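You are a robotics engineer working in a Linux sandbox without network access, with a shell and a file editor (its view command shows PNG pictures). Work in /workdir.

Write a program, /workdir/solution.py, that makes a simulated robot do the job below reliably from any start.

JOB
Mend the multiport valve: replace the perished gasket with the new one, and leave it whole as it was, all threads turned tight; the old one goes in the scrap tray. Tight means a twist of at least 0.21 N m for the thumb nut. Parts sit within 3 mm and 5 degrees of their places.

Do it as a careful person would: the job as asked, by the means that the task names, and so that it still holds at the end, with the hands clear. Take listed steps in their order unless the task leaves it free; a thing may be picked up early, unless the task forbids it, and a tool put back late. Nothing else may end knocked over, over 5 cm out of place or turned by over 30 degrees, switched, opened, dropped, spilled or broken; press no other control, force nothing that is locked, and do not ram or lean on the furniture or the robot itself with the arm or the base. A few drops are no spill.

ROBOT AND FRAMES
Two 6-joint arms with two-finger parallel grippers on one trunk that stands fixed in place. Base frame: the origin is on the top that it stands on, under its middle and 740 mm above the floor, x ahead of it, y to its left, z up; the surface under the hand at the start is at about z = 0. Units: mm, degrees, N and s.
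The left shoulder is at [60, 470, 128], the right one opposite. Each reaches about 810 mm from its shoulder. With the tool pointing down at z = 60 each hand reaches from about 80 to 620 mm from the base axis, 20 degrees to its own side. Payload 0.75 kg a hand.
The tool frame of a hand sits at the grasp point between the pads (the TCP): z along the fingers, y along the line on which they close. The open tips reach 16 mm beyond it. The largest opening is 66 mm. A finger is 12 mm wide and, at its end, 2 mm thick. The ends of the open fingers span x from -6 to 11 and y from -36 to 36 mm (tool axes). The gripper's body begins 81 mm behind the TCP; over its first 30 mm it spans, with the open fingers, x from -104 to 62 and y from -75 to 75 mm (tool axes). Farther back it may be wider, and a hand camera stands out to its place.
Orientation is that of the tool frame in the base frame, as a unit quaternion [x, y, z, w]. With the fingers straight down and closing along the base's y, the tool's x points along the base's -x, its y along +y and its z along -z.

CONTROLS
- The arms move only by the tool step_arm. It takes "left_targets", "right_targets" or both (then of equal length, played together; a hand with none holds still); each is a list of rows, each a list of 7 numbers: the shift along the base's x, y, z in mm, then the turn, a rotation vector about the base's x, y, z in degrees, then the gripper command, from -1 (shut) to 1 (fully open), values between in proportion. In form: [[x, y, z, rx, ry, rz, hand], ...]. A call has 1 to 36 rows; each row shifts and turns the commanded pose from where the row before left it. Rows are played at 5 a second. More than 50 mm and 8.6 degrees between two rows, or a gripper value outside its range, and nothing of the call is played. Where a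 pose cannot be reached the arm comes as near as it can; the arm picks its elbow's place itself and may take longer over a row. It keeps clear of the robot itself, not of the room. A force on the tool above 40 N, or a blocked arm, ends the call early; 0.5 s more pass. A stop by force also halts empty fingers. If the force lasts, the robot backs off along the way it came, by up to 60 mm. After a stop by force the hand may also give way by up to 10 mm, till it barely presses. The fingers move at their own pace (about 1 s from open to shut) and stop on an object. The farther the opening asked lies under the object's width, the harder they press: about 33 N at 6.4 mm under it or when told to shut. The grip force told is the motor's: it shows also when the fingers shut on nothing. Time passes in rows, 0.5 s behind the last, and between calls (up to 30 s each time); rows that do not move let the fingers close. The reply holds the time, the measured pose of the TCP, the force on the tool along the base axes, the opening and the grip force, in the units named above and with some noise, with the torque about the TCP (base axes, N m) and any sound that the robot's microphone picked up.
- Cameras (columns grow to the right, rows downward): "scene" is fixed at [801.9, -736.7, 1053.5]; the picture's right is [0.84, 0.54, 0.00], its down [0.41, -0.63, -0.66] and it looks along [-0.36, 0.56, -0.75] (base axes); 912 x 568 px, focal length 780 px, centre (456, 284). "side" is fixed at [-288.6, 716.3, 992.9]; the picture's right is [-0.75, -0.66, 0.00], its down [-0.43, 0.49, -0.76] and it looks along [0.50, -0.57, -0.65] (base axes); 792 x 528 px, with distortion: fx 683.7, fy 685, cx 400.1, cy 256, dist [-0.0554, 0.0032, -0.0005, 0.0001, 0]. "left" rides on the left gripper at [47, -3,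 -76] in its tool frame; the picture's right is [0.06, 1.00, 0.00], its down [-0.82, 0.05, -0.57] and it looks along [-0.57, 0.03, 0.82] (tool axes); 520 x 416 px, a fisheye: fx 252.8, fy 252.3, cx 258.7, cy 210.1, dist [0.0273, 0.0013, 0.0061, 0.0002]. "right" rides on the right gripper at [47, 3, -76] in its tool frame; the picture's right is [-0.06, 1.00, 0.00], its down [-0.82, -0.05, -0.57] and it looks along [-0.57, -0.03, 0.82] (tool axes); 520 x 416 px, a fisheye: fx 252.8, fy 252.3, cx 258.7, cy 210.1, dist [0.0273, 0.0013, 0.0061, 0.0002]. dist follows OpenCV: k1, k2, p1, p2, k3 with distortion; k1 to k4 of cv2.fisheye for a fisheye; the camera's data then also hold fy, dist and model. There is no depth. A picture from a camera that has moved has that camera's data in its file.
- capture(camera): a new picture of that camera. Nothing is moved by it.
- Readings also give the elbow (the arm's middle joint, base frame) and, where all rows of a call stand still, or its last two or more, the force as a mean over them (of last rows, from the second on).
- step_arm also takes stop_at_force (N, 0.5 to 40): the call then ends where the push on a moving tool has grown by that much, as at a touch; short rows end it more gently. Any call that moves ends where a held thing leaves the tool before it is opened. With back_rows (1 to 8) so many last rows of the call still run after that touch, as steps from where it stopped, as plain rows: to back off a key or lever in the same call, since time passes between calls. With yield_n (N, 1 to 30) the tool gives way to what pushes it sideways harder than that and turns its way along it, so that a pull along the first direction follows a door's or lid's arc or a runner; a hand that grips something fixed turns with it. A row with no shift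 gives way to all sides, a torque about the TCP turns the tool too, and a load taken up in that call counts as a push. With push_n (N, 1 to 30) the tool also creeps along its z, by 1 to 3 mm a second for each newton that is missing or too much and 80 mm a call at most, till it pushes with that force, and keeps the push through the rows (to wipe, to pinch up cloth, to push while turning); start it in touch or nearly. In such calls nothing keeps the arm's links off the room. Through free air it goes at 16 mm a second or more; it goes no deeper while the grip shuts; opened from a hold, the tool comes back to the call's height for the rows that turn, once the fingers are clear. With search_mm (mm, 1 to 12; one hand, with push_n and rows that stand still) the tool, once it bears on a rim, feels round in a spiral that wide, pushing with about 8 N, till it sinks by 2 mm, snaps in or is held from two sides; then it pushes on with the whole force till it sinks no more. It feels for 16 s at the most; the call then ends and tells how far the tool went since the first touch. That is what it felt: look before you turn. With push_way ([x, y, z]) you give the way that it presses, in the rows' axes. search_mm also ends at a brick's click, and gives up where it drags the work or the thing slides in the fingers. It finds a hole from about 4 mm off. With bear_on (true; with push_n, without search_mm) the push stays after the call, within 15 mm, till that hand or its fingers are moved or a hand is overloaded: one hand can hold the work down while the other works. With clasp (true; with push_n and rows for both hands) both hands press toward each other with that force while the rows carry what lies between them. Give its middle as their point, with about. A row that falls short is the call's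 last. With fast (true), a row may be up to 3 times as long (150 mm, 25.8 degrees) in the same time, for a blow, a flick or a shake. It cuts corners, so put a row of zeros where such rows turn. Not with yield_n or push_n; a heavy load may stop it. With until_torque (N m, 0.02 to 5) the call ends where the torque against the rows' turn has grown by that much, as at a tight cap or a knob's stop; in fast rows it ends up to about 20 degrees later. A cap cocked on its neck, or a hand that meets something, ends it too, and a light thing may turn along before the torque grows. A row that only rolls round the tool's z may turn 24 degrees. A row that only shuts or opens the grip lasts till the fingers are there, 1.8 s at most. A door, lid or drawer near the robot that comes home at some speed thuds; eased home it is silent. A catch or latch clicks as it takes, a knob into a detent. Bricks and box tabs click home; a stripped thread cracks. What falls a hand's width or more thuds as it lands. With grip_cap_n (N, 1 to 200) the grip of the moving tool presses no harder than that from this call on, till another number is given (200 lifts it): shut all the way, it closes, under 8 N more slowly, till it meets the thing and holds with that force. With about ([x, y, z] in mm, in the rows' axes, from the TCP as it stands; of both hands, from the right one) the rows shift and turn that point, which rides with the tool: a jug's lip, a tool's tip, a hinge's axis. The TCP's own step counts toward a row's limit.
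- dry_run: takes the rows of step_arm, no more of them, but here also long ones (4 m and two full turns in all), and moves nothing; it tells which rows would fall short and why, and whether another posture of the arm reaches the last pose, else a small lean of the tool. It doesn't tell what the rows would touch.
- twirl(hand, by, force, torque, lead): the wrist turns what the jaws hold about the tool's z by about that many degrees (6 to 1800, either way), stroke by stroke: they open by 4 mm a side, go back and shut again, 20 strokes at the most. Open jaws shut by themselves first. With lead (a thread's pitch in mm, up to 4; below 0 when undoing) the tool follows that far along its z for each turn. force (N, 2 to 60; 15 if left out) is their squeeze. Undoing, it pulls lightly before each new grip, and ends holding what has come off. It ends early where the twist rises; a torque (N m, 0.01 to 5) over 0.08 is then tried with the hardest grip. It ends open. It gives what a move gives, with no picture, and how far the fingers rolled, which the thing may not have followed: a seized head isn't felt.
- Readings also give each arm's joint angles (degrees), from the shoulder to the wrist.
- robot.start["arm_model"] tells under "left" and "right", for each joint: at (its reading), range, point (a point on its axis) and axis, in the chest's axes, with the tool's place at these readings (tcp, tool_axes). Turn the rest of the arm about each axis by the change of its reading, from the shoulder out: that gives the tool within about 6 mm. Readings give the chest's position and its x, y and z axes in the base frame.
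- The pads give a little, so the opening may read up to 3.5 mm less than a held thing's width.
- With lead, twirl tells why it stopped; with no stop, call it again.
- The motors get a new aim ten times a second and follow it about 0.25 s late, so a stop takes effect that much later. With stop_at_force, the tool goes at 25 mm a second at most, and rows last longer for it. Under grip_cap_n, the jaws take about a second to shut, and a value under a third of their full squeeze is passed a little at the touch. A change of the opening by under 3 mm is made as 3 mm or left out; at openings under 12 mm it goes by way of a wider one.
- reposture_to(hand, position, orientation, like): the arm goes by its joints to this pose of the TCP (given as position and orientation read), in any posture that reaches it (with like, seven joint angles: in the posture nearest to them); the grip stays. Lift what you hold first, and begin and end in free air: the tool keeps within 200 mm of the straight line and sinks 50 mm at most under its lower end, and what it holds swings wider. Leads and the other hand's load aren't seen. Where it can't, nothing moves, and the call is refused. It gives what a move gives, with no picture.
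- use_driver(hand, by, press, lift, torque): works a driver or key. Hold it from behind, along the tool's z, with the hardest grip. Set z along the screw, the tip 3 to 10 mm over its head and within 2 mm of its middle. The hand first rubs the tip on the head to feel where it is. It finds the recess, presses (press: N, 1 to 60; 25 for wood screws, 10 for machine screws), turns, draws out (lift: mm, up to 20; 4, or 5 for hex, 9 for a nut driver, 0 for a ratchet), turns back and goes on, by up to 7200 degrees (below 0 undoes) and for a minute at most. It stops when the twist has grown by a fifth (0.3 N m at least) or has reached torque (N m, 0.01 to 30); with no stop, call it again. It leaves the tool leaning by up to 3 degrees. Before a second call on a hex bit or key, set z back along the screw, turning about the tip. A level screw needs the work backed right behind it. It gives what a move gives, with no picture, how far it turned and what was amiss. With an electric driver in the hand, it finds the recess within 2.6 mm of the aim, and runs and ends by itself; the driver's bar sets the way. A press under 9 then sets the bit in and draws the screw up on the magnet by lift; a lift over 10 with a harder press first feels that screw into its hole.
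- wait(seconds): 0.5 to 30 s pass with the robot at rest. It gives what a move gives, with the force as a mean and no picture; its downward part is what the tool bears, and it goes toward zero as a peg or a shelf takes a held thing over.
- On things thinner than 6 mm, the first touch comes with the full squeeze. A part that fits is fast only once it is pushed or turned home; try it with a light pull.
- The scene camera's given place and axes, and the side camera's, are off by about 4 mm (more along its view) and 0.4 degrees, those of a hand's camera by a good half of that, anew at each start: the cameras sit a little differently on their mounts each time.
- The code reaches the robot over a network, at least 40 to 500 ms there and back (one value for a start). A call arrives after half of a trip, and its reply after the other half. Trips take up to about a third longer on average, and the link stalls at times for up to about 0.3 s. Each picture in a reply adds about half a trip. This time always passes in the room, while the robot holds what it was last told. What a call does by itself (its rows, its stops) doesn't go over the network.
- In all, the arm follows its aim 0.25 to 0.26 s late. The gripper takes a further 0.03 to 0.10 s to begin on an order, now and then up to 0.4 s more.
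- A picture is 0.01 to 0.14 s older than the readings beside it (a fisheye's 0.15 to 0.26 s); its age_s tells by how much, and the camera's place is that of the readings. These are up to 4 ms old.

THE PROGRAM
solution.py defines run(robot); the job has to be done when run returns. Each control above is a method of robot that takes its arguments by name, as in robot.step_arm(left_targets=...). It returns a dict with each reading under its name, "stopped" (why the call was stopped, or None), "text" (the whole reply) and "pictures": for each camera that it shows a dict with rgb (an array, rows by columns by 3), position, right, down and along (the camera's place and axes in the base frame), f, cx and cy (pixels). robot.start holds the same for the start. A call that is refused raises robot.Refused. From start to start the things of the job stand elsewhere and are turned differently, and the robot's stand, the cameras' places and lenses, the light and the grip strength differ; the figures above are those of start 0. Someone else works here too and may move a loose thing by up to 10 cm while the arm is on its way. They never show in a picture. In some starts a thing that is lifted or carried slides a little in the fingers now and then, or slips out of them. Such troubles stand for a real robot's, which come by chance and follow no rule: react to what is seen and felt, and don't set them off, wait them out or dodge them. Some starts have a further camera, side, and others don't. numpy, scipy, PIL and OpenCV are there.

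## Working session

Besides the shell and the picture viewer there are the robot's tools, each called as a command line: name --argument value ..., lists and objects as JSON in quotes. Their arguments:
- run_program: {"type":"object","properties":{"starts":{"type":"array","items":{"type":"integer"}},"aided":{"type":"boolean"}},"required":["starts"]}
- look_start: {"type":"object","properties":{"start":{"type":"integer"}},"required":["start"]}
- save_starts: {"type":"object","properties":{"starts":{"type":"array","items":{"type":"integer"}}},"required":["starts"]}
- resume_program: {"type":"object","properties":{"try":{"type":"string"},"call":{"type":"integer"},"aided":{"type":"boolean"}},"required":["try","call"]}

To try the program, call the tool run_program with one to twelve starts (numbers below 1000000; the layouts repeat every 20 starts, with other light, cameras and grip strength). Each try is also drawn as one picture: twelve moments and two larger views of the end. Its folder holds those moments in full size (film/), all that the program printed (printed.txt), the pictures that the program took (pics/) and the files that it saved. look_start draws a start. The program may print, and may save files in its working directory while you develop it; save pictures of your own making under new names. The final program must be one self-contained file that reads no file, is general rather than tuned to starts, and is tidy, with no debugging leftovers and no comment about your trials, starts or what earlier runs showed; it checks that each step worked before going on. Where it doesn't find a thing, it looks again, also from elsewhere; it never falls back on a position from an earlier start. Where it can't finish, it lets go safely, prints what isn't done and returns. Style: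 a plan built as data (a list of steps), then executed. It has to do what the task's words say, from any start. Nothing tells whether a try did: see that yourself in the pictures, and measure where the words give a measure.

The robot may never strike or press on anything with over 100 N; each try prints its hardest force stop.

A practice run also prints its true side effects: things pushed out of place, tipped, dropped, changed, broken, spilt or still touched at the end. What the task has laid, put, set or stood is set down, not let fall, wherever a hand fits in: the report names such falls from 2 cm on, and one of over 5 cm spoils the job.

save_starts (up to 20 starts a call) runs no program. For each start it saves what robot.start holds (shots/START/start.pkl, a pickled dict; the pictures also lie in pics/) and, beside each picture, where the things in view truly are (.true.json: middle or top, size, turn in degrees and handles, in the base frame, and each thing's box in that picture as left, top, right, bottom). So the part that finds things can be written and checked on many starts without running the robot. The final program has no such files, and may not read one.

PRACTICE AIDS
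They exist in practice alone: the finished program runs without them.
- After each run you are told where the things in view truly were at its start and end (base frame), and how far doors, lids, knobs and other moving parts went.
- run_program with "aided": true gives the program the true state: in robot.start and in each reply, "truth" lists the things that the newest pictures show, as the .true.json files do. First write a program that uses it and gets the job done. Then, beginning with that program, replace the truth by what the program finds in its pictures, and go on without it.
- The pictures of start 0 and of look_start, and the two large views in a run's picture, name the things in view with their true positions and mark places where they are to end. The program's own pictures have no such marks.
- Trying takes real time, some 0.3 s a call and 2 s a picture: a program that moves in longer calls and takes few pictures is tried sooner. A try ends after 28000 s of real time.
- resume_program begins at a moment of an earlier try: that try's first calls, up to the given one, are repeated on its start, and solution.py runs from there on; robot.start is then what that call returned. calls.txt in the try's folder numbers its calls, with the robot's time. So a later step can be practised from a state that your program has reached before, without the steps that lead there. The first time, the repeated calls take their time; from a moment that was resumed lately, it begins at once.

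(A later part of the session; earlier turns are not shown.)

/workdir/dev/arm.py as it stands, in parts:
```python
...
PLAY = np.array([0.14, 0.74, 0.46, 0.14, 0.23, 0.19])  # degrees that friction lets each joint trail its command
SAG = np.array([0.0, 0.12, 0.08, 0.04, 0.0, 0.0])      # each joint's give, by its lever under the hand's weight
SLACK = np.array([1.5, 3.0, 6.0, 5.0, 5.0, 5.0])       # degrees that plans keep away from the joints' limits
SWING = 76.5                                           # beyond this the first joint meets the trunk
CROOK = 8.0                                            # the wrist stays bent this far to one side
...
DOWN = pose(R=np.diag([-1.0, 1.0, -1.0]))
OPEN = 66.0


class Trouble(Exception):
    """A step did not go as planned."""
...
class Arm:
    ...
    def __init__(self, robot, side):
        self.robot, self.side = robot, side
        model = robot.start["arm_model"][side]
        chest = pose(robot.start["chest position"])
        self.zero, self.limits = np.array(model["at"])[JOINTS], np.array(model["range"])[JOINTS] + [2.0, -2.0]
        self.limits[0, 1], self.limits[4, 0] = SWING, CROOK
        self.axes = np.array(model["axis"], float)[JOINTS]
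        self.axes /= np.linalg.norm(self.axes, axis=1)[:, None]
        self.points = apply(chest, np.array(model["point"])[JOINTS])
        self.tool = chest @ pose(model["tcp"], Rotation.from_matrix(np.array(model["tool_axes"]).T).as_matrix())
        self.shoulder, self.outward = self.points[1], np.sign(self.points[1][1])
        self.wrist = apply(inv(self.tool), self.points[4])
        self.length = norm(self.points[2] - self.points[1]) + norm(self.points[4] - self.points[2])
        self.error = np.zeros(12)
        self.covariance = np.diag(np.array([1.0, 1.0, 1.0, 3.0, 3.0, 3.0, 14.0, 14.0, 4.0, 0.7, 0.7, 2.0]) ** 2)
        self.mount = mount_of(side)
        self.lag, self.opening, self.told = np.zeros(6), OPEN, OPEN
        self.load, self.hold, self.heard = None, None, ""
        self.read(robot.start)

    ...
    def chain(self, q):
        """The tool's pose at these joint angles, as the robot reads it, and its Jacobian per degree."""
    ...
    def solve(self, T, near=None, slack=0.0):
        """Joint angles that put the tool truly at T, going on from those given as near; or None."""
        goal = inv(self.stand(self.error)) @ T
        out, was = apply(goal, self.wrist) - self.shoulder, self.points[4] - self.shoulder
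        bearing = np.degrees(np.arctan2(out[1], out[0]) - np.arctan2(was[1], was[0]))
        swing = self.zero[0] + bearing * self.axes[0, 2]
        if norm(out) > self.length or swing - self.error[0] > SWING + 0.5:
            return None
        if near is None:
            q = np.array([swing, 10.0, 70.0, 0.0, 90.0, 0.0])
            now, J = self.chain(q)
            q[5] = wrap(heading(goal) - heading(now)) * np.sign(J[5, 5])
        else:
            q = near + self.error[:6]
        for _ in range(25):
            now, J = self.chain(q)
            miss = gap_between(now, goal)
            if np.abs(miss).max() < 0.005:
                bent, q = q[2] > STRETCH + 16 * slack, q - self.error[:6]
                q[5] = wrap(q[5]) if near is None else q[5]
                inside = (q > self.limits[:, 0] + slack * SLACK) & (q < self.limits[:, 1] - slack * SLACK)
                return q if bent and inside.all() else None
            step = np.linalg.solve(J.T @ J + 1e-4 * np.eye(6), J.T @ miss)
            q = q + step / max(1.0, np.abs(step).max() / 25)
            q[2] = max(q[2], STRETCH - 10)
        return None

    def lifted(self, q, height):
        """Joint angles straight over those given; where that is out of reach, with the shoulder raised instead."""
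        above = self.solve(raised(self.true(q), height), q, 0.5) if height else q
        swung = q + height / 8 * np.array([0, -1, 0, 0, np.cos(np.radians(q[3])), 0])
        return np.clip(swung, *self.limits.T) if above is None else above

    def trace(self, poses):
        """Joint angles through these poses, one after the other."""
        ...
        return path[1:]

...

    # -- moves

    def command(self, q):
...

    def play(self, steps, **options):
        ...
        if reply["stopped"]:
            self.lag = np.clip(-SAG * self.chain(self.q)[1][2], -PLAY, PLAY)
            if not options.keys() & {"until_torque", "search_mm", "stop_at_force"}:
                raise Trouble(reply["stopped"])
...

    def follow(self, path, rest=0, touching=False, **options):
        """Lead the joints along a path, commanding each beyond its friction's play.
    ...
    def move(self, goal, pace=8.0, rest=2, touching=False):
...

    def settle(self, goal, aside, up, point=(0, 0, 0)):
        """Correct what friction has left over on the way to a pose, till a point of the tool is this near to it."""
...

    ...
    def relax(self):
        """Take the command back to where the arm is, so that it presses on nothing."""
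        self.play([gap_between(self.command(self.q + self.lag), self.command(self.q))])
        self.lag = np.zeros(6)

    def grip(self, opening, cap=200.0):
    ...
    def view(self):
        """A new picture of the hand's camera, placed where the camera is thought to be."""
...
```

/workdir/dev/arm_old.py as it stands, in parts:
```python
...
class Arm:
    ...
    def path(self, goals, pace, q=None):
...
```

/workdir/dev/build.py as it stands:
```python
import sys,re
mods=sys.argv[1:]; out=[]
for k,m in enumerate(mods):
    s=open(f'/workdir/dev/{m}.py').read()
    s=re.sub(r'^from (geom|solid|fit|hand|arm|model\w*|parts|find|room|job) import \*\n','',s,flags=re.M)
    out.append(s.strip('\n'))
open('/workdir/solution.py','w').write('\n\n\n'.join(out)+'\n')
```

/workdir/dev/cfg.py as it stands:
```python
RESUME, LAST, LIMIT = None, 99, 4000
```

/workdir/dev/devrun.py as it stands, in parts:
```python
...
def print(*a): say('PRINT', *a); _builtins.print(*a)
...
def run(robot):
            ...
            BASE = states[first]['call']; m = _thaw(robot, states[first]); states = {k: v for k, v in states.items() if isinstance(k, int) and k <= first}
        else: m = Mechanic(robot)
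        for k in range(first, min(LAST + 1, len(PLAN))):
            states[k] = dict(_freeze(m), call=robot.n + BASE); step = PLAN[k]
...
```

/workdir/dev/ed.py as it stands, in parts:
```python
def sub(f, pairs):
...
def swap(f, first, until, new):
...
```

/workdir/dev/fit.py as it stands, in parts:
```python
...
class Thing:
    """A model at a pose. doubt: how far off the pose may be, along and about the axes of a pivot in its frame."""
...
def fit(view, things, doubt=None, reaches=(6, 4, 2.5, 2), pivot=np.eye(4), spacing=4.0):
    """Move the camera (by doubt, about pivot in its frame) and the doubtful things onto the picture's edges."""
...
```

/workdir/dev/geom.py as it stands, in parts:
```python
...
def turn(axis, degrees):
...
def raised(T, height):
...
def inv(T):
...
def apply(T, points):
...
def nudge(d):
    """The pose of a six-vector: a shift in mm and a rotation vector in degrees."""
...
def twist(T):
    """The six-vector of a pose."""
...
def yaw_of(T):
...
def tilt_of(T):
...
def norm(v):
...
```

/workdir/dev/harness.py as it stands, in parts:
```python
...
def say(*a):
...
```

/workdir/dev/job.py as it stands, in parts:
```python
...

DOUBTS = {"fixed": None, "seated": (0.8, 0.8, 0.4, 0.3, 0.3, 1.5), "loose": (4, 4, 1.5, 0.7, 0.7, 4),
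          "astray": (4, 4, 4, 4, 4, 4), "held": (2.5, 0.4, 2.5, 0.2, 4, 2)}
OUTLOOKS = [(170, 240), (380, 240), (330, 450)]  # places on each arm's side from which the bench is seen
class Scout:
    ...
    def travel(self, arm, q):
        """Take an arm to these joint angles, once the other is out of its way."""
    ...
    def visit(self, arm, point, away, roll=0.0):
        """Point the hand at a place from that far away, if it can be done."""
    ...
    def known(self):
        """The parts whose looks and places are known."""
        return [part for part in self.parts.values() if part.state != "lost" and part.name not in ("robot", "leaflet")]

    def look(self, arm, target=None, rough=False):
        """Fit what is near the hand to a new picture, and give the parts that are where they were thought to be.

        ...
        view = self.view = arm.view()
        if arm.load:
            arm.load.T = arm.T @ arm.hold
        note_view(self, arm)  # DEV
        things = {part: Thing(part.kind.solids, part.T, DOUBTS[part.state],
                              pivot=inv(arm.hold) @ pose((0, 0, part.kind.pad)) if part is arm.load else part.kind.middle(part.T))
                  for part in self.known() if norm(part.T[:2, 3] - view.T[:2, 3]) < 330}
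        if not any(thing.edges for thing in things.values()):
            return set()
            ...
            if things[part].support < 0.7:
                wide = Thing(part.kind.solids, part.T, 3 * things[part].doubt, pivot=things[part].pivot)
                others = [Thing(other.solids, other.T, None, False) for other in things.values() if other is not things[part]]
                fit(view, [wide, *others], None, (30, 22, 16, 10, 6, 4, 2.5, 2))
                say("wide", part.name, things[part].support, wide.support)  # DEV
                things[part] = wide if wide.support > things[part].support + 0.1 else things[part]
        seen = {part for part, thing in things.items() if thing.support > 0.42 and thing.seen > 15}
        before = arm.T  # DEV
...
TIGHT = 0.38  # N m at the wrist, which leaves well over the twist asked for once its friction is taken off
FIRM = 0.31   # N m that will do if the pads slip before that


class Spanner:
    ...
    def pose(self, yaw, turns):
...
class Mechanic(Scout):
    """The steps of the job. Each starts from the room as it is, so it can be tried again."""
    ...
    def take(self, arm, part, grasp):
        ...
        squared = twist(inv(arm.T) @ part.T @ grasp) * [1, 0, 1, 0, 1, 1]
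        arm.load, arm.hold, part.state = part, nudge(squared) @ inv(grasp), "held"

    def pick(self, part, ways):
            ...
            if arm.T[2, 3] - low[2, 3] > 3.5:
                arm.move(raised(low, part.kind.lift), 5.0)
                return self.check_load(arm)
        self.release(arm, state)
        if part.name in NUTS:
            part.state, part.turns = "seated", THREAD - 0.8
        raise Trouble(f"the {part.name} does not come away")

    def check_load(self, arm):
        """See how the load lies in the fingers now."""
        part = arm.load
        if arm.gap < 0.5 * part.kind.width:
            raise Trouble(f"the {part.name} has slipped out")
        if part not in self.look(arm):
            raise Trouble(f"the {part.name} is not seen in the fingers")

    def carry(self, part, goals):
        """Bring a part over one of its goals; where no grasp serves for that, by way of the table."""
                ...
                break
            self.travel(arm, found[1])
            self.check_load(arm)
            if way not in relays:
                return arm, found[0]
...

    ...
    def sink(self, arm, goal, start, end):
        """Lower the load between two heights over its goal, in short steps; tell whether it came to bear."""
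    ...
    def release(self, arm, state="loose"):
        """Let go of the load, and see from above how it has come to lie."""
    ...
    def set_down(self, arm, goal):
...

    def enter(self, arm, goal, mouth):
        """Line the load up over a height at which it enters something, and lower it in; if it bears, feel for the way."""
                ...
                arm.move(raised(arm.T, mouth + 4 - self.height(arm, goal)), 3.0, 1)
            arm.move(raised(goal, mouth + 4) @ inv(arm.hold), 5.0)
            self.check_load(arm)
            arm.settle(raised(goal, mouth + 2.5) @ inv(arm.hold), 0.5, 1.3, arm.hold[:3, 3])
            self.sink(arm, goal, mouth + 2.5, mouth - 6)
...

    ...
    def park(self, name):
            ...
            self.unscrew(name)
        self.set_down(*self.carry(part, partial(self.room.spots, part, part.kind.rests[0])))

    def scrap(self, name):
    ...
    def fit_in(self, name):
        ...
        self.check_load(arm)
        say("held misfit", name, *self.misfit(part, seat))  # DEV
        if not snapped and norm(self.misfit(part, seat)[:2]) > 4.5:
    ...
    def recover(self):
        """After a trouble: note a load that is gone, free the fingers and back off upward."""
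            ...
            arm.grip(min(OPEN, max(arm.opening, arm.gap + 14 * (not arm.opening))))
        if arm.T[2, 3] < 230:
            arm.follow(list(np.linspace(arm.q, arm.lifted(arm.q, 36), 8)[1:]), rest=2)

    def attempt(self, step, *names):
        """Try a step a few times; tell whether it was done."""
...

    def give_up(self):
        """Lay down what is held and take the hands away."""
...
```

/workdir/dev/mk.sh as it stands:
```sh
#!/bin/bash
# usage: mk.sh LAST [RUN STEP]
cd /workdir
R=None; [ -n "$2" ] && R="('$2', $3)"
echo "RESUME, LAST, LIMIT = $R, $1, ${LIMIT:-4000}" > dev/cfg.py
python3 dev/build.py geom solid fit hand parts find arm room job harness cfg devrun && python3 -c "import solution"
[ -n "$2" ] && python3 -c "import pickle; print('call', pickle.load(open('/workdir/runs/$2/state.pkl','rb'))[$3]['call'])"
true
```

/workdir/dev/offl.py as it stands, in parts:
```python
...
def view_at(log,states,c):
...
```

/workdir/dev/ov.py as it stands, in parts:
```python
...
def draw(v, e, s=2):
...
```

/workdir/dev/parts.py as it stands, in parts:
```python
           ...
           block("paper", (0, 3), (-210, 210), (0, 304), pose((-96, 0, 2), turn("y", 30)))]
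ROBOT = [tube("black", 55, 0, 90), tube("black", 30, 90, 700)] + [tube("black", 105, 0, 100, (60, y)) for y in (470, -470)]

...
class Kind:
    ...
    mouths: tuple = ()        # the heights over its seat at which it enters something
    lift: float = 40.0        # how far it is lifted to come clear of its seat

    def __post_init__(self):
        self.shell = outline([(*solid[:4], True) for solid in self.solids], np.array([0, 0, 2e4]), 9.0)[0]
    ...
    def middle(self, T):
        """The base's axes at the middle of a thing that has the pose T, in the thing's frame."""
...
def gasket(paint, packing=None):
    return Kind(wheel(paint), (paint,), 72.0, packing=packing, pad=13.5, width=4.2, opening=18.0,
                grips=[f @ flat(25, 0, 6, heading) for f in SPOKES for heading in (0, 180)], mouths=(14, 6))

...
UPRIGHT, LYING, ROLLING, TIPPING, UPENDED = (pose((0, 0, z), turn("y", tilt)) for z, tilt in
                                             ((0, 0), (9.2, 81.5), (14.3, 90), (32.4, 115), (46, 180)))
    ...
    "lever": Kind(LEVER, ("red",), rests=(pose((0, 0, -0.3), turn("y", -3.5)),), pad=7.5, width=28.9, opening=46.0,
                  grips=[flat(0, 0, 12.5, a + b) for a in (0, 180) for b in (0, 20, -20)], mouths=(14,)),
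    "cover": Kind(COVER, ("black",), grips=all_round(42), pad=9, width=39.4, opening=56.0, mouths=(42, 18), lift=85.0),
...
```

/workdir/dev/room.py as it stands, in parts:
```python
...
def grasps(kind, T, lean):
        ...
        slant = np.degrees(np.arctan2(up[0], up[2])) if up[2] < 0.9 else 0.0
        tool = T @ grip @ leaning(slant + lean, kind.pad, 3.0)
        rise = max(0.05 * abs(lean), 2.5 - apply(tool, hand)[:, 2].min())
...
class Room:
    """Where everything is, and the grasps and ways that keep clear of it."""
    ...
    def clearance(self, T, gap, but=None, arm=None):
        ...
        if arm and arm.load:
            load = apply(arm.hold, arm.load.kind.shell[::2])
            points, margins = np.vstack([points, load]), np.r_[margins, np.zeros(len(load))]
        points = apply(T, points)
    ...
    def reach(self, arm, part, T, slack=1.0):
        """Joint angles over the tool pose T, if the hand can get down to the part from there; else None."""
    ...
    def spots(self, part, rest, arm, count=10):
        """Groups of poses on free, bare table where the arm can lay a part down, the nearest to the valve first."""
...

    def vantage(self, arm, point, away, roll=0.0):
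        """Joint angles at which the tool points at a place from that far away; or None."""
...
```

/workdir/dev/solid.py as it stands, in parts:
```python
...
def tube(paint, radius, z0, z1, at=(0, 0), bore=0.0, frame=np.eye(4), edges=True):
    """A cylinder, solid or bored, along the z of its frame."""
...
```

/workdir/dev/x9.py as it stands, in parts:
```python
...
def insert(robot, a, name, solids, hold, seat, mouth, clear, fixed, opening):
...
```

View /workdir/pics/v.png

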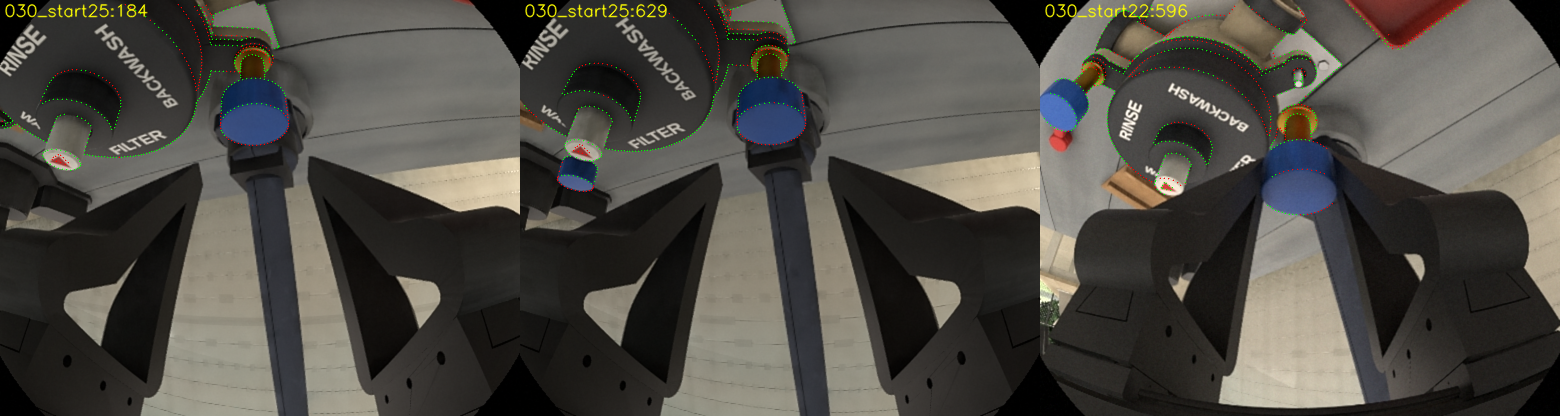

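```bash
cd /workdir/dev; cp job.py job_v3.py; cp room.py room_v3.py; cp arm.py arm_v3.py; cat ed.py; cat > /tmp/e1.py <<'E'
import sys; sys.path.insert(0,'/workdir/dev')
from ed import *
sub('arm.py',[
("""            self.lag = np.clip(-SAG * self.chain(self.q)[1][2], -PLAY, PLAY)
""","""            self.lag = np.zeros(6)
"""),
("""        self.load, self.hold, self.heard = None, None, ""
""","""        self.load, self.grasp, self.hold, self.heard = None, None, None, ""
"""),
("""    # -- moves
""","""    # -- the load: grasp is the tool's pose on it as it was taken, hold its pose in the tool frame now

    @property
    def pads(self):
        return pose((PAD_ASIDE, 0, self.load.kind.pad))

    @property
    def swing(self):
        \"\"\"How far the load has turned about the line on which the fingers close.\"\"\"
        return twist(self.hold @ self.grasp)[4]

    def swung(self, angle):
        \"\"\"The hold, were the load to swing that much further.\"\"\"
        return self.pads @ pose(R=turn("y", angle)) @ inv(self.pads) @ self.hold

    # -- moves
"""),
("""        swing = self.zero[0] + bearing * self.axes[0, 2]
        if norm(out) > self.length or swing - self.error[0] > SWING + 0.5:""","""        slew = self.zero[0] + bearing * self.axes[0, 2]
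        if norm(out) > self.length or slew - self.error[0] > SLEW + 0.5:"""),
("q = np.array([swing, 10.0,","q = np.array([slew, 10.0,"),
("self.limits[0, 1], self.limits[4, 0] = SWING, CROOK","self.limits[0, 1], self.limits[4, 0] = SLEW, CROOK"),
("SWING = 76.5                                           #","SLEW = 76.5                                            #"),
("OPEN = 66.0\n","OPEN = 66.0\nPAD_ASIDE = 3.0  # how far along the tool's x the middle of the pads lies\n"),
("""        swung = q + height / 8 * np.array([0, -1, 0, 0, np.cos(np.radians(q[3])), 0])
        return np.clip(swung, *self.limits.T) if above is None else above""","""        reared = q + height / 8 * np.array([0, -1, 0, 0, np.cos(np.radians(q[3])), 0])
        return np.clip(reared, *self.limits.T) if above is None else above"""),
("""    def settle(self, goal""","""    def rise(self, height):
        self.follow(list(np.linspace(self.q, self.lifted(self.q, height), int(height / 6) + 2)[1:]), rest=2)

    def settle(self, goal"""),
])
sub('parts.py',[
("""ROBOT = [tube("black", 55, 0, 90), tube("black", 30, 90, 700)] + [tube("black", 105, 0, 100, (60, y)) for y in (470, -470)]""",
"""ROBOT = ([tube("black", 55, 0, 90, edges=False), tube("black", 30, 90, 700, edges=False)]
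         + [tube("black", 105, 0, 100, (60, y), edges=False) for y in (470, -470)])"""),
("""    lift: float = 40.0        # how far it is lifted to come clear of its seat
""","""    lift: float = 40.0        # how far it is lifted to come clear of its seat
    hang: float = 0.0         # how much higher it is carried, if it is gripped off its middle and may swing down
"""),
("mouths=(14, 6))","mouths=(14, 6), hang=58.0)"),
("for b in (0, 20, -20)], mouths=(14,)),","for b in (0, 20, -20)], mouths=(14,), hang=48.0),"),
])
sub('room.py',[
("kind.pad, 3.0)","kind.pad, PAD_ASIDE)"),
("""        \"\"\"How much room the hand has to spare at a pose, with the arm's load if an arm is given.\"\"\"""",
 """        \"\"\"How much room the hand has to spare at a pose; with the arm's load, however it swings, if an arm is given.\"\"\""""),
("""            load = apply(arm.hold, arm.load.kind.shell[::2])
""","""            swings = (-90, -45, 0, 45, 90) if arm.load.kind.hang else (0,)
            load = np.vstack([apply(arm.swung(angle), arm.load.kind.shell[::3]) for angle in swings])
"""),
("""    def vantage(self""","""    def draw(self, arm):
        \"\"\"A free spot, and the tool's poses that draw a swung load's far end over the table till it lies level there.\"\"\"
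        part, swing = arm.load, arm.swing
        shell, level = part.kind.shell, arm.swung(-swing)
        tip = shell[np.linalg.norm(apply(inv(arm.pads) @ arm.hold, shell), axis=1).argmax()]
        for steepest in (60, 80, 100):
            for goal in sum(self.spots(part, part.kind.rests[0], arm), []):
                poses = []
                for share in np.linspace(1, 0, 20):
                    T = goal @ inv(level) @ arm.swung(share * np.clip(swing, -steepest, steepest) - swing)
                    shift = [*(apply(goal, tip) - apply(T, tip))[:2], -apply(T, shell)[:, 2].min() - 2 * share]
                    poses.append(pose(shift) @ T @ inv(arm.swung((share - 1) * swing)))
                if all(self.reach(arm, part, raised(T, 3)) is not None for T in poses[::-6]):
                    return goal, poses
        raise Trouble(f"there is no place to lay the {part.name} down")

    def vantage(self"""),
])
sub('job.py',[
("""        return [part for part in self.parts.values() if part.state != "lost" and part.name not in ("robot", "leaflet")]
""","""        return [part for part in self.parts.values() if part.state != "lost" and part.name != "leaflet"]

    def model(self, arm, part, T, times=1):
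        \"\"\"A part at a pose, ready to be fitted with so many times the doubt that its state leaves.\"\"\"
        doubt = None if part.state == "fixed" else times * np.array(DOUBTS[part.state])
        return Thing(part.kind.solids, T, doubt, pivot=inv(T) @ arm.T @ arm.pads if part is arm.load else part.kind.middle(T))

    def refit(self, arm, part, things):
        \"\"\"Seek farther for a part that fits badly; for a load, through every way in which it may have swung.\"\"\"
        others = [Thing(other.solids, other.T, None, False) for other in things.values() if other is not things[part]]
        swings = range(-140, 141, 20) if part is arm.load and things[part].support < 0.55 else ()
        tries = [self.model(arm, part, T, 3) for T in [arm.T @ arm.swung(angle) for angle in swings] or [part.T]]
        for thing in tries:
            fit(self.view, [thing, *others], None, (30, 22, 16, 10, 6, 4, 2.5, 2))
        say("wide", part.name, things[part].support, *(f"{t.seen}/{t.support:.2f}" for t in tries))  # DEV
        best = max(tries + [things[part]], key=lambda thing: thing.seen * thing.support ** 2)
        return best if best.support > things[part].support + 0.1 else things[part]
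"""),
("""DOUBTS = {"fixed": None, "seated": (0.8, 0.8, 0.4, 0.3, 0.3, 1.5), "loose": (4, 4, 1.5, 0.7, 0.7, 4),
          "astray": (4, 4, 4, 4, 4, 4), "held": (2.5, 0.4, 2.5, 0.2, 4, 2)}""",
"""DOUBTS = {"seated": (0.8, 0.8, 0.4, 0.3, 0.3, 1.5), "loose": (4, 4, 1.5, 0.7, 0.7, 4),
          "astray": (4, 4, 4, 4, 4, 4), "held": (2.5, 0.4, 2.5, 0.2, 4, 2)}"""),
("""        things = {part: Thing(part.kind.solids, part.T, DOUBTS[part.state],
                              pivot=inv(arm.hold) @ pose((0, 0, part.kind.pad)) if part is arm.load else part.kind.middle(part.T))
                  for part in self.known() if norm(part.T[:2, 3] - view.T[:2, 3]) < 330}
""","""        things = {part: self.model(arm, part, part.T) for part in self.known() if norm((part.T - view.T)[:2, 3]) < 330}
"""),
("""                wide = Thing(part.kind.solids, part.T, 3 * things[part].doubt, pivot=things[part].pivot)
                others = [Thing(other.solids, other.T, None, False) for other in things.values() if other is not things[part]]
                fit(view, [wide, *others], None, (30, 22, 16, 10, 6, 4, 2.5, 2))
                say("wide", part.name, things[part].support, wide.support)  # DEV
                things[part] = wide if wide.support > things[part].support + 0.1 else things[part]
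""","""                things[part] = self.refit(arm, part, things)
"""),
("""        arm.load, arm.hold, part.state = part, nudge(squared) @ inv(grasp), "held"
""","""        arm.load, arm.grasp, arm.hold, part.state = part, grasp, nudge(squared) @ inv(grasp), "held"
"""),
("""                arm.move(raised(low, part.kind.lift), 5.0)
                return self.check_load(arm)
""","""                arm.move(raised(low, part.kind.lift), 5.0)
                if part.kind.hang:
                    arm.rise(part.kind.hang)
                return self.check_load(arm)
"""),
("""    def check_load(self, arm):
        \"\"\"See how the load lies in the fingers now.\"\"\"
        part = arm.load
        if arm.gap < 0.5 * part.kind.width:
            raise Trouble(f"the {part.name} has slipped out")
        if part not in self.look(arm):
            raise Trouble(f"the {part.name} is not seen in the fingers")
""","""    def check_load(self, arm, in_the_open=True):
        \"\"\"See how the load lies in the fingers now. Close to its seat it may be hard to see.\"\"\"
        part = arm.load
        if arm.gap < 0.5 * part.kind.width:
            raise Trouble(f"the {part.name} has slipped out")
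        if part not in self.look(arm) and in_the_open:
            raise Trouble(f"the {part.name} is not seen in the fingers")
        if part.kind.hang and abs(arm.swing) > SWUNG:
            raise Trouble(f"the {part.name} has swung in the fingers")
"""),
("""            self.travel(arm, found[1])
            self.check_load(arm)
""","""            self.travel(arm, arm.lifted(found[1], part.kind.hang))
            self.check_load(arm)
"""),
("""    def enter(self""","""    def lay(self, arm):
        \"\"\"Put down a load that has swung in the fingers.\"\"\"
        goal, poses = self.room.draw(arm)
        self.travel(arm, arm.solve(raised(poses[0], 30)))
        arm.move(raised(poses[0], 5), 5.0)
        arm.follow(arm.trace(poses), touching=True)
        arm.hold = arm.swung(-arm.swing)
        arm.relax()
        self.look(arm)
        self.set_down(arm, goal)

    def enter(self"""),
("""            arm.move(raised(goal, mouth + 4) @ inv(arm.hold), 5.0)
            self.check_load(arm)
""","""            arm.move(raised(goal, mouth + 4) @ inv(arm.hold), 6.0)
            self.check_load(arm, False)
"""),
("""        self.check_load(arm)
        say("held misfit\"""","""        self.check_load(arm, False)
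        say("held misfit\""""),
("""FIRM = 0.31   # N m that will do if the pads slip before that
""","""FIRM = 0.31   # N m that will do if the pads slip before that
SWUNG = 14.0  # degrees by which a load may swing in the fingers before it is put down and taken anew
"""),
("""        self.set_down(*self.carry(part, partial(self.room.spots, part, part.kind.rests[0])))
""","""        if part.state != "loose" or tilt_of(part.T) > 15:
            self.set_down(*self.carry(part, partial(self.room.spots, part, part.kind.rests[0])))
"""),
("""        \"\"\"After a trouble: note a load that is gone, free the fingers and back off upward.\"\"\"""",
 """        \"\"\"After a trouble: note a load that is gone, free the fingers, back off upward and lay down a swung load.\"\"\""""),
("""        if arm.T[2, 3] < 230:
            arm.follow(list(np.linspace(arm.q, arm.lifted(arm.q, 36), 8)[1:]), rest=2)
""","""        hang = arm.load.kind.hang if arm.load else 0.0
        if arm.T[2, 3] < 230:
            arm.rise(36 + hang)
        if hang and arm.load in self.look(arm) and abs(arm.swing) > SWUNG:
            self.lay(arm)
"""),
])
E
python3 /tmp/e1.py; grep -n '"loose"' job.py
```

```text
def sub(f, pairs):
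    s = open(f).read()
    for a, b in pairs:
        assert s.count(a) == 1, (f, a, s.count(a))
        s = s.replace(a, b)
    open(f, 'w').write(s)
def swap(f, first, until, new):
    s = open(f).read(); assert s.count(first) == 1, (first, s.count(first))
    a = s.index(first); b = s.index(until, a + 1)
    open(f, 'w').write(s[:a] + new + s[b:])
6:DOUBTS = {"seated": (0.8, 0.8, 0.4, 0.3, 0.3, 1.5), "loose": (4, 4, 1.5, 0.7, 0.7, 4),
92:            if part.state == "loose" and things[part].due > 30 and things[part].support < 0.2:
124:        part.T, part.state = thing.T, "loose" if apply(thing.T, kind.shell)[:, 2].min() < 15 else "astray"
350:    def release(self, arm, state="loose"):
450:        if part.state != "loose" or tilt_of(part.T) > 15:
524:        nut.state = "loose"
533:                nut.state = "loose"
```

```bash
cd /workdir/dev; cat > /tmp/e2.py <<'E'
import sys; sys.path.insert(0,'/workdir/dev')
from ed import *
sub('job.py',[
("""        if part.state != "loose" or tilt_of(part.T) > 15:
""","""        if part.state != "loose" or part.T[2, 3] > 10 or tilt_of(part.T) > 15:
"""),
("""    def enter(self""","""    def let_go(self, arm):
        \"\"\"Lower a load, however it lies in the fingers, till it bears on a free spot, and open them.\"\"\"
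        if not any(self.visit(arm, group[0][:3, 3], 125) for group in self.room.spots(arm.load, UPRIGHT, arm)):
            raise Trouble(f"there is no place to lay the {arm.load.name} down")
        self.sink(arm, raised(arm.T @ arm.hold, -125), 125, 0)
        self.release(arm)

    def enter(self"""),
("""        if hang and arm.load in self.look(arm) and abs(arm.swing) > SWUNG:
            self.lay(arm)
""","""        if arm.load and arm.load not in self.look(arm):
            self.let_go(arm)
        elif hang and abs(arm.swing) > SWUNG:
            self.lay(arm)
"""),
("""free the fingers, back off upward and lay down a swung load.""","""free the fingers, back off, and put down a load that is awry."""),
("""            if arm.load:
                self.attempt(Mechanic.park, arm.load.name)
""","""            if arm.load and not self.attempt(Mechanic.park, arm.load.name) and arm.load:
                self.attempt(partial_let_go)
"""),
])
swap('job.py','    def give_up(self):','\n\nPLAN','''    def unload(self):
        if self.busy and self.busy.load:
            self.let_go(self.busy)

    def give_up(self):
        """Put down what is held and take the hands away."""
        for step in (Mechanic.recover, Mechanic.unload, Mechanic.clear_hands):
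            self.attempt(step)
''')
E
python3 /tmp/e2.py; sed -n '/# -- troubles/,/^PLAN/p' job.py; cat harness.py | head -70; cat t22.py | head -20
```

```text
    # -- troubles

    def recover(self):
        """After a trouble: note a load that is gone, free the fingers, back off, and put down a load that is awry."""
        arm = self.busy
        if arm is None:
            return
        arm.relax()
        if arm.load and arm.gap < 0.5 * arm.load.kind.width:
            arm.load.T, arm.load.state, arm.load = arm.T @ arm.hold, "lost", None
        if not arm.load:
            arm.grip(min(OPEN, max(arm.opening, arm.gap + 14 * (not arm.opening))))
        hang = arm.load.kind.hang if arm.load else 0.0
        if arm.T[2, 3] < 230:
            arm.rise(36 + hang)
        if arm.load and arm.load not in self.look(arm):
            self.let_go(arm)
        elif hang and abs(arm.swing) > SWUNG:
            self.lay(arm)

    def attempt(self, step, *names):
        """Try a step a few times; tell whether it was done."""
        for tries in range(5):
            try:
                if tries:
                    self.recover()
                step(self, *names)
                return True
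            except (Trouble, self.robot.Refused) as trouble:
                print(f"{step.__name__} {' '.join(names)}: {trouble}")
        return False

    def unload(self):
        if self.busy and self.busy.load:
            self.let_go(self.busy)

    def give_up(self):
        """Put down what is held and take the hands away."""
        for step in (Mechanic.recover, Mechanic.unload, Mechanic.clear_hands):
            self.attempt(step)


PLAN = [


# DEV harness
import pickle as _pickle, builtins as _builtins, traceback as _tb
np.set_printoptions(suppress=True, precision=1, linewidth=200)
_LOG, _TXT = [], []
def say(*a):
    _TXT.append(' '.join(f'{x:.2f}' if isinstance(x, float) else str(x) for x in a))
class Spy:
    def __init__(s, robot):
        s.__dict__.update(r=robot, start=robot.start, Refused=robot.Refused, n=0, truth=robot.start.get('truth'), time=robot.start.get('time_s', 0))
    def __getattr__(s, name):
        def f(**k):
            try:
                r = getattr(s.r, name)(**k)
            except s.r.Refused as e:
                say('REFUSED', name, e); raise
            s.n += 1
            if r.get('truth') is not None: s.truth = r['truth']
            s.time = r.get('time_s', s.time)
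            _LOG.append((name, k, r))
            if name not in ('capture', 'dry_run'):
                extra = [l for l in r['text'].split('\n') if l.split(':')[0] not in _KEYS and 'allow' not in l and 'mean force' not in l and not l.startswith('truth')]
                if extra or r['stopped']: say(f'  #{s.n} t={s.time}', name, extra, 'STOPPED ' + str(r['stopped']) if r['stopped'] else '')
            return r
        return f
_KEYS = {'time_s', 'chest position', 'chest axes'} | {h + '_' + k for h in ('left', 'right') for k in ('position', 'orientation', 'force', 'torque', 'finger_gap', 'finger_force', 'joint angles', 'elbow')}
def dump(robot, state=None):
    _pickle.dump((robot.start, _LOG), open('log.pkl', 'wb'))
    open('say.txt', 'w').write('\n'.join(_TXT) + '\n')
    if state is not None: _pickle.dump(state, open('state.pkl', 'wb'))

import signal as _signal
class _Watchdog(BaseException): pass
def _bark(*a):
    _signal.alarm(20); raise _Watchdog('watchdog')
def watchdog(seconds):
    try:
        _signal.signal(_signal.SIGALRM, _bark); _signal.alarm(seconds)
    except ValueError:
        import threading, os
        t = threading.Timer(seconds, lambda: os._exit(3)); t.daemon = True; t.start()
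from data import *
from parts import *
import json
def truth(s):
    tr={}
    for c in ('scene','side','left','right'):
        try: j=json.load(open(f'/workdir/shots/{s}/pics/000_{c}.true.json'))
        except FileNotFoundError: continue
        for t in j['things']: tr[t['name']]=t
    c=tr['valve cover']['centre']; f=lambda n,z=0: flat(*tr[n]['centre'][:2],z,tr[n]['yaw']+90)
    return dict(valve=flat(c[0]-18,c[1]),card=f('packing card'),tray=f('scrap tray'),leaflet=f('leaflet'),gasket=f('new gasket',12))
if __name__=='__main__':
  ims=[]
  for s,cam in ((0,'scene'),(0,'side'),(3,'side'),(6,'scene'),(9,'scene'),(4,'side')):
    st=pickle.load(open(f'/workdir/shots/{s}/start.pkl','rb')); v=View(st['pictures'][cam]); T=truth(s)['leaflet']; sc=2
    im=cv2.resize(v.rgb[:,:,::-1].astype(np.uint8),None,fx=sc,fy=sc)
    for P in ([(-96,-210,0),(-96,210,0),(96,210,0),(96,-210,0)],[(-96,-210,0),(-96,210,0),(40,210,265),(40,-210,265)]):
        uv=(v.project(apply(T,P))+.5)*sc; cv2.polylines(im,[uv.astype(np.int32)],True,(0,255,0),1)
    c=(v.project(apply(T,[[0,0,100]]))[0]*sc).astype(int); x0,y0=max(0,c[0]-330),max(0,c[1]-330); ims.append(im[y0:y0+660,x0:x0+660])
  mont(ims,'/workdir/pics/v.png',3,.9)
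```

```bash
cd /workdir/dev; cat > sim_look.py <<'E'
from offl import *
import job, time
from job import *
LOG=[]
job.say=lambda *a: LOG.append(' '.join(f'{x:.2f}' if isinstance(x,float) else str(x) for x in a))
for n in ('note_view','note_look','note_spot','note_arm','note_sink','note_swing'): setattr(job,n,lambda *a: None)
class Fake(Arm):
    T=None
    def learn(s,*a): pass
    def view(s): return s._v
_C={}
def setup(run,c,step=None):
    if run not in _C: _C.clear(); _C[run]=load(run)
    st,log,states=_C[run]; v,d=view_at(log,states,c)
    S=states[max(k for k in states if isinstance(k,int) and states[k]['call']<c)]
    m=Mechanic.__new__(Mechanic); m.arms=[]
    for ad in S['arms']:
        a=Fake.__new__(Fake); a.__dict__.update(ad); a.load=None; a.limits[4,0]=CROOK; m.arms.append(a)
    m.room=Room(m.arms); m.parts=m.room.parts; m.body=m.parts['body']
    m.room.floor.bare,m.room.floor.paper=(x.astype(np.float32) for x in S['floor'])
    for n,(T,s) in d['parts'].items(): m.parts[n].T,m.parts[n].state=T.copy(),s
    a=next(a for a in m.arms if a.side==d['side']); a.T,a.mount,a.gap,a._v=d['T'],d['mount'],d['gap'],v
    if d['load']: a.load=m.parts[d['load']]; a.hold=inv(a.T)@a.load.T; a.grasp=inv(a.hold)
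    m.busy=a
    return m,a
if __name__=='__main__':
    for arg in sys.argv[1:]:
        run,cs=arg.split(':')
        for c in cs.split(','):
            m,a=setup(run,int(c)); LOG.clear(); t=time.time(); seen=m.look(a)
            print(run,c,a.load and a.load.name,'seen',a.load in seen,a.load and f'swing {a.swing:.0f} tilt {tilt_of(a.load.T):.0f}',f'{time.time()-t:.1f}s',LOG)
            if a.load and abs(a.swing)>14:
                t=time.time(); goal,poses=m.room.draw(a); print('   draw',goal[:3,3],yaw_of(goal),[(T[:3,3].round(0).tolist(),round(180-tilt_of(T))) for T in poses[::-6][::-1]],f'{time.time()-t:.1f}s')
E
python3 sim_look.py 030_start9:46 030_start19:45 030_start22:303 030_start14:327,337,343 030_start18:$(grep -A1 "wide new gasket 0.44" ../runs/030_start18/say.txt | grep -o "^#[0-9]*" | tr -d '#')
```

```text
030_start9 46 lever seen True swing -64 tilt 71 0.6s ['wide lever 0.09 25/0.33 25/0.31 83/0.79 81/0.76 80/0.77 83/0.78 29/0.28 28/0.26 29/0.25 25/0.21 24/0.26 12/0.16 24/0.34 23/0.34 33/0.35']
   draw [297.  432.5  -0.3] 0.0 [([262.0, 448.0, 63.0], 16), ([279.0, 442.0, 54.0], 15), ([292.0, 436.0, 40.0], 14), ([299.0, 432.0, 25.0], 12)] 0.0s
030_start19 45 lever seen True swing -136 tilt 140 1.0s ['wide lever 0.10 45/0.88 13/0.30 27/0.47 17/0.08 8/0.08 11/0.07 8/0.08 9/0.09 17/0.13 28/0.29 28/0.36 18/0.26 29/0.32 29/0.32 9/0.12']
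   draw [180.  262.1  -0.3] 0.0 [([141.0, 276.0, 71.0], 48), ([167.0, 268.0, 63.0], 31), ([184.0, 262.0, 42.0], 13), ([189.0, 259.0, 18.0], 5)] 0.9s
030_start22 303 old gasket seen True swing -33 tilt 33 2.2s ['wide old gasket 0.12 44/0.25 45/0.26 41/0.13 49/0.12 398/0.74 399/0.74 401/0.75 403/0.75 403/0.75 114/0.20 30/0.06 49/0.08 50/0.16 51/0.16 35/0.15']
   draw [ 314.3 -187.5    0. ] 0.0 [([331.0, -187.0, 61.0], 8), ([339.0, -187.0, 49.0], 8), ([344.0, -187.0, 36.0], 8), ([348.0, -187.0, 22.0], 8)] 0.0s
030_start14 327 new gasket seen True swing -0 tilt 0 2.4s ['wide new gasket 0.52 54/0.09 16/0.09 21/0.05 44/0.27 63/0.32 63/0.31 110/0.52 109/0.51 90/0.41 80/0.43 85/0.55 26/0.11 21/0.06 55/0.11 57/0.12']
030_start14 337 new gasket seen False swing 0 tilt 0 2.4s ['wide new gasket 0.40 62/0.09 19/0.13 24/0.09 31/0.26 33/0.28 69/0.46 78/0.40 86/0.42 79/0.42 63/0.49 63/0.43 24/0.06 26/0.07 40/0.09 40/0.08']
030_start14 343 new gasket seen True swing 0 tilt 0 2.4s ['wide new gasket 0.54 53/0.08 16/0.12 23/0.06 56/0.32 66/0.38 68/0.40 122/0.55 122/0.55 93/0.43 92/0.43 26/0.25 6/0.17 43/0.11 45/0.09 48/0.09']
030_start18 320 new gasket seen True swing -0 tilt 0 2.4s ['wide new gasket 0.46 42/0.06 4/0.01 23/0.05 44/0.24 104/0.38 103/0.38 72/0.38 99/0.43 99/0.44 90/0.41 82/0.49 21/0.07 26/0.07 46/0.10 55/0.13']
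```

```bash
cd /workdir; dev/mk.sh 1
```

```text
(no output)
```

run_program --starts '[9,19]' --aided true

```text
start 9: the program ran to its end; ended at 98 s after 55 calls; force stops 0; side effects: none; picture: runs/031_start9/film.png
truly, at the start (base frame, mm): new gasket middle [209.0, 221.0, 16.0], turned -93.0 degrees; valve cover middle [158.0, 50.0, 100.0], turned -90.0 degrees; thumb nut middle [224.0, 50.0, 104.0], turned -90.0 degrees; thumb nut middle [105.0, 126.0, 104.0], turned -90.0 degrees; thumb nut middle [105.0, -26.0, 104.0], turned -90.0 degrees; selector lever middle [114.0, 50.0, 139.0], turned -90.0 degrees; valve scrap top [167.0, -203.0, 4.0], turned -62.0 degrees; packing card middle [209.0, 221.0, 6.0], turned -103.0 degrees; leaflet middle [474.0, 114.0, 133.0], turned -75.0 degrees; scrap tray middle [167.0, -203.0, 16.0], turned -62.0 degrees
truly, at the end (base frame, mm): new gasket middle [209.0, 221.0, 16.0], turned -93.0 degrees; valve rotor middle [140.0, 49.0, 110.0], turned -90.0 degrees; valve cover middle [158.0, 50.0, 100.0], turned -90.0 degrees; thumb nut middle [224.0, 50.0, 104.0], turned -90.0 degrees; thumb nut middle [105.0, 126.0, 104.0], turned -90.0 degrees; thumb nut middle [105.0, -26.0, 104.0], turned -90.0 degrees; selector lever middle [281.0, 432.0, 9.0], turned -88.0 degrees; valve scrap top [167.0, -203.0, 4.0], turned -62.0 degrees; packing card middle [209.0, 221.0, 6.0], turned -103.0 degrees; leaflet middle [474.0, 114.0, 133.0], turned -75.0 degrees; scrap tray middle [167.0, -203.0, 16.0], turned -62.0 degrees
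reached the end #55 t=98 real 58

start 19: the program ran to its end; ended at 111 s after 57 calls; force stops 0; side effects: none; picture: runs/031_start19/film.png
truly, at the start (base frame, mm): new gasket middle [395.0, 296.0, 16.0], turned -80.0 degrees; valve cover middle [258.0, 50.0, 100.0], turned -90.0 degrees; thumb nut middle [324.0, 50.0, 104.0], turned -90.0 degrees; thumb nut middle [205.0, 126.0, 104.0], turned -90.0 degrees; thumb nut middle [204.0, -26.0, 104.0], turned -90.0 degrees; selector lever middle [215.0, 50.0, 139.0], turned -90.0 degrees; valve scrap top [297.0, -265.0, 4.0], turned -86.0 degrees; packing card middle [395.0, 296.0, 6.0], turned -90.0 degrees; leaflet middle [585.0, -35.0, 133.0], turned -94.0 degrees; scrap tray middle [297.0, -265.0, 16.0], turned -86.0 degrees
truly, at the end (base frame, mm): new gasket middle [395.0, 296.0, 16.0], turned -80.0 degrees; valve rotor middle [240.0, 50.0, 110.0], turned -90.0 degrees; valve cover middle [258.0, 50.0, 100.0], turned -90.0 degrees; thumb nut middle [324.0, 50.0, 104.0], turned -90.0 degrees; thumb nut middle [205.0, 126.0, 104.0], turned -90.0 degrees; thumb nut middle [204.0, -26.0, 104.0], turned -90.0 degrees; selector lever middle [159.0, 284.0, 9.0], turned -138.0 degrees; valve scrap top [297.0, -265.0, 4.0], turned -86.0 degrees; packing card middle [395.0, 296.0, 6.0], turned -90.0 degrees; scrap tray middle [297.0, -265.0, 16.0], turned -86.0 degrees
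reached the end #57 t=111 real 62
```

```bash
cd /workdir; for s in 9 19; do sed -n '/==== step 1 /,$p' runs/031_start$s/say.txt | cut -c1-220; done
```

```text
==== step 1 park ('lever',) #30 t=52 real 33 cpu 9
#33 t=60 look left arm [-0.1 -0.1  0.1 -0.   0.  -0. ] lever:84/0.89 cover:123/0.94 new gasket:199/0.80 nut 1:74/0.97 nut 2:66/0.92 nut 3:64/0.91 tray:38/0.75 body:140/0.97
       lever moved [-0.3 -0.   0.2 -0.1  0.   0.1] at [130.6  50.3 129.2] y0 t0.0 true [114, 50, 139] y0 t0 err [-9.4  0.4  0.2]
#39 t=70 took lever left T [135.4  48.3 149.6] head -20 lean 15 q [74. 21. 78. 11. 88. 53.] gap 28.60
  #40 t=71.4 step_arm ['heard: pop'] 
#43 t=77 look left arm [-0.1 -0.2 -0.   0.   0.   0. ] lever:90/0.91 cover:73/0.89 new gasket:181/0.81 nut 1:44/0.97 nut 2:41/0.87 nut 3:48/0.95 tray:31/0.67 body:90/0.82
       lever moved [-0.2  0.1 -0.2  0.4  1.1  0.1] at [130.5  49.7 216. ] y0 t1.2 true [114, 49, 227] y0 t0 err [-9.3  0.6 -0.5]
#45 t=83 look left arm [0. 0. 0. 0. 0. 0.] lever:90/0.90 new gasket:131/0.85
       lever moved [ 0.1 -0.3 -0.4 -0.5 -0.3 -0.3] at [296.  431.4  86.5] y-0 t3.5 true [279, 431, 96] y0 t4 err [-9.6  0.7 -1.1]
#47 t=88    sink 2.9 [-0.3 -0.3  1.2] F [-5.6, 1.1, 0.2]
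#48 t=89    sink 0.8 [0.4 0.5 1.5] F [6.9, -1.3, -2.4]
#49 t=90    sink -1.4 [ 0.6  0.4 -0. ] F [1.9, 0.9, 11.4]
#50 t=91    sink -3.5 [ 1.5  0.  -1.1] F [2.1, 0.0, 17.4]
#51 t=93    sink -5.6 [ 1.5  0.1 -1.7] F [-0.5, 0.7, 21.7]
#55 t=98 look left arm [0. 0. 0. 0. 0. 0.] lever:89/0.92
       lever moved [-2.   0.5  1.4  0.   0.6  0.8] at [296.6 433.2  -0.3] y2 t3.6 true [281, 432, 9] y2 t4 err [-10.9   0.4  -0.7]
PRINT reached the end #55 t=98 real 58
==== step 1 park ('lever',) #31 t=69 real 40 cpu 9
#34 t=76 look left arm [-0.  -0.6  0.3  0.1 -0.   0.1] lever:103/0.92 cover:125/0.88 new gasket:174/0.81 nut 1:70/0.95 nut 2:62/0.90 nut 3:66/0.88 body:150/0.95
       lever moved [-0.4  0.2  0.4  0.1  0.1 -0.1] at [245.   46.8 129.4] y-0 t0.1 true [215, 50, 139] y0 t0 err [ 4.1 -3.2  0.4]
#41 t=86 took lever left T [247.9  46.3 149.1] head -20 lean 0 q [66. 22. 75. -1. 86. 44.] gap 28.30
  #42 t=87.7 step_arm ['heard: pop'] 
#45 t=93 look left arm [ 0.1  0.   0.1 -0.   0.  -0. ] lever:80/0.81 cover:98/0.98 rotor:6/1.00 new gasket:163/0.82 nut 1:3/1.00 nut 2:39/0.84 nut 3:47/0.95 body:125/0.95
       lever moved [ 0.1  0.  -0.5  0.1  0.3 -0.3] at [246.3  48.  216.2] y0 t0.4 true [216, 51, 226] y0 t0 err [ 4.4 -3.1  0.4]
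#47 t=98 look left arm [0.3 0.1 0.9 0.  0.1 0. ] lever:91/0.92 cover:101/0.86 new gasket:133/0.91 nut 1:10/0.53 nut 2:55/0.84 body:117/0.78
       lever moved [ 0.1 -0.1 -0.7 -1.1 -3.   0.5] at [179.1 261.8  86.8] y-45 t5.9 true [156, 284, 96] y-45 t3 err [ 4.  -3.2 -2. ]
#49 t=102    sink 2.9 [0.2 0.5 2.4] F [0.2, -0.9, 3.1]
#50 t=103    sink 0.8 [ 0.1 -0.1  0.4] F [0.6, 0.2, 2.9]
#51 t=104    sink -1.4 [ 0.5 -0.5  0.1] F [-0.8, 0.9, 17.0]
#52 t=105    sink -3.5 [ 0.6 -0.9 -0.4] F [-2.6, 3.6, 23.2]
#53 t=106    sink -5.6 [ 1.2 -1.8 -0.5] F [-4.9, 5.5, 29.9]
#57 t=111 look left arm [-0.8  0.   0.4  0.   0.   0. ] lever:117/0.90 cover:27/0.95 new gasket:29/0.82 nut 2:9/0.54 body:169/0.76
       lever moved [-0.3  0.6  0.5 -0.1  0.2 -2.1] at [181.5 260.6  -0.4] y-47 t3.8 true [159, 284, 9] y-48 t4 err [ 4.6 -3.8 -1.2]
PRINT reached the end #57 t=111 real 62
```

```bash
cd /workdir/dev; python3 - <<'E'
from ed import *
sub('devrun.py',[("""        else: m = Mechanic(robot)
""","""            if PATCH:
                BASE = PATCH[0]; d = _pickle.load(open(f'/workdir/runs/{RESUME[0]}/state.pkl', 'rb'))['views'][PATCH[1]]
                for n, (T, s) in d['parts'].items(): m.parts[n].T, m.parts[n].state = T, s
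                a = m.busy = next(a for a in m.arms if a.side == d['side'])
                a.load = m.parts[d['load']]; a.hold = inv(d['T']) @ a.load.T; a.grasp = inv(a.hold); a.opening = a.told = 0.0; a.lag = np.zeros(6)
                m.recover()
        else: m = Mechanic(robot)
""")])
sub('mk.sh',[('''echo "RESUME, LAST, LIMIT = $R, $1, ${LIMIT:-4000}" > dev/cfg.py''','''echo "RESUME, LAST, LIMIT, PATCH = $R, $1, ${LIMIT:-4000}, ${PATCH:-None}" > dev/cfg.py''')])
E
cd ..; PATCH="(42,41)" dev/mk.sh 1 030_start9 1; sed -n '40,44p' runs/030_start9/calls.txt
```

```text
call 30
40 76.3 s step_arm
41 76.5 s capture
42 82.4 s step_arm
43 83.3 s step_arm
44 85.9 s step_arm
```

resume_program --try "030_start9" --call 42 --aided true

```text
start 9: the program ran to its end; ended at 112 s after 18 calls; force stops 1, the hardest at 41 N; side effects: none; picture: runs/032_start9/film.png
truly, at the start (base frame, mm): new gasket middle [209.0, 221.0, 16.0], turned -93.0 degrees; valve cover middle [158.0, 50.0, 100.0], turned -90.0 degrees; thumb nut middle [224.0, 50.0, 104.0], turned -90.0 degrees; thumb nut middle [105.0, 126.0, 104.0], turned -90.0 degrees; thumb nut middle [105.0, -26.0, 104.0], turned -90.0 degrees; selector lever middle [114.0, 50.0, 139.0], turned -90.0 degrees; valve scrap top [167.0, -203.0, 4.0], turned -62.0 degrees; packing card middle [209.0, 221.0, 6.0], turned -103.0 degrees; leaflet middle [474.0, 114.0, 133.0], turned -75.0 degrees; scrap tray middle [167.0, -203.0, 16.0], turned -62.0 degrees
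truly, at the end (base frame, mm): new gasket middle [209.0, 221.0, 16.0], turned -93.0 degrees; valve rotor middle [140.0, 50.0, 110.0], turned -90.0 degrees; valve cover middle [158.0, 50.0, 100.0], turned -90.0 degrees; thumb nut middle [224.0, 50.0, 104.0], turned -90.0 degrees; thumb nut middle [105.0, 126.0, 104.0], turned -90.0 degrees; thumb nut middle [105.0, -26.0, 104.0], turned -90.0 degrees; selector lever middle [276.0, 431.0, 9.0], turned -90.0 degrees; valve scrap top [167.0, -203.0, 4.0], turned -62.0 degrees; packing card middle [209.0, 221.0, 6.0], turned -103.0 degrees; leaflet middle [474.0, 114.0, 133.0], turned -75.0 degrees; scrap tray middle [167.0, -203.0, 16.0], turned -62.0 degrees
reached the end #60 t=112 real 17
```

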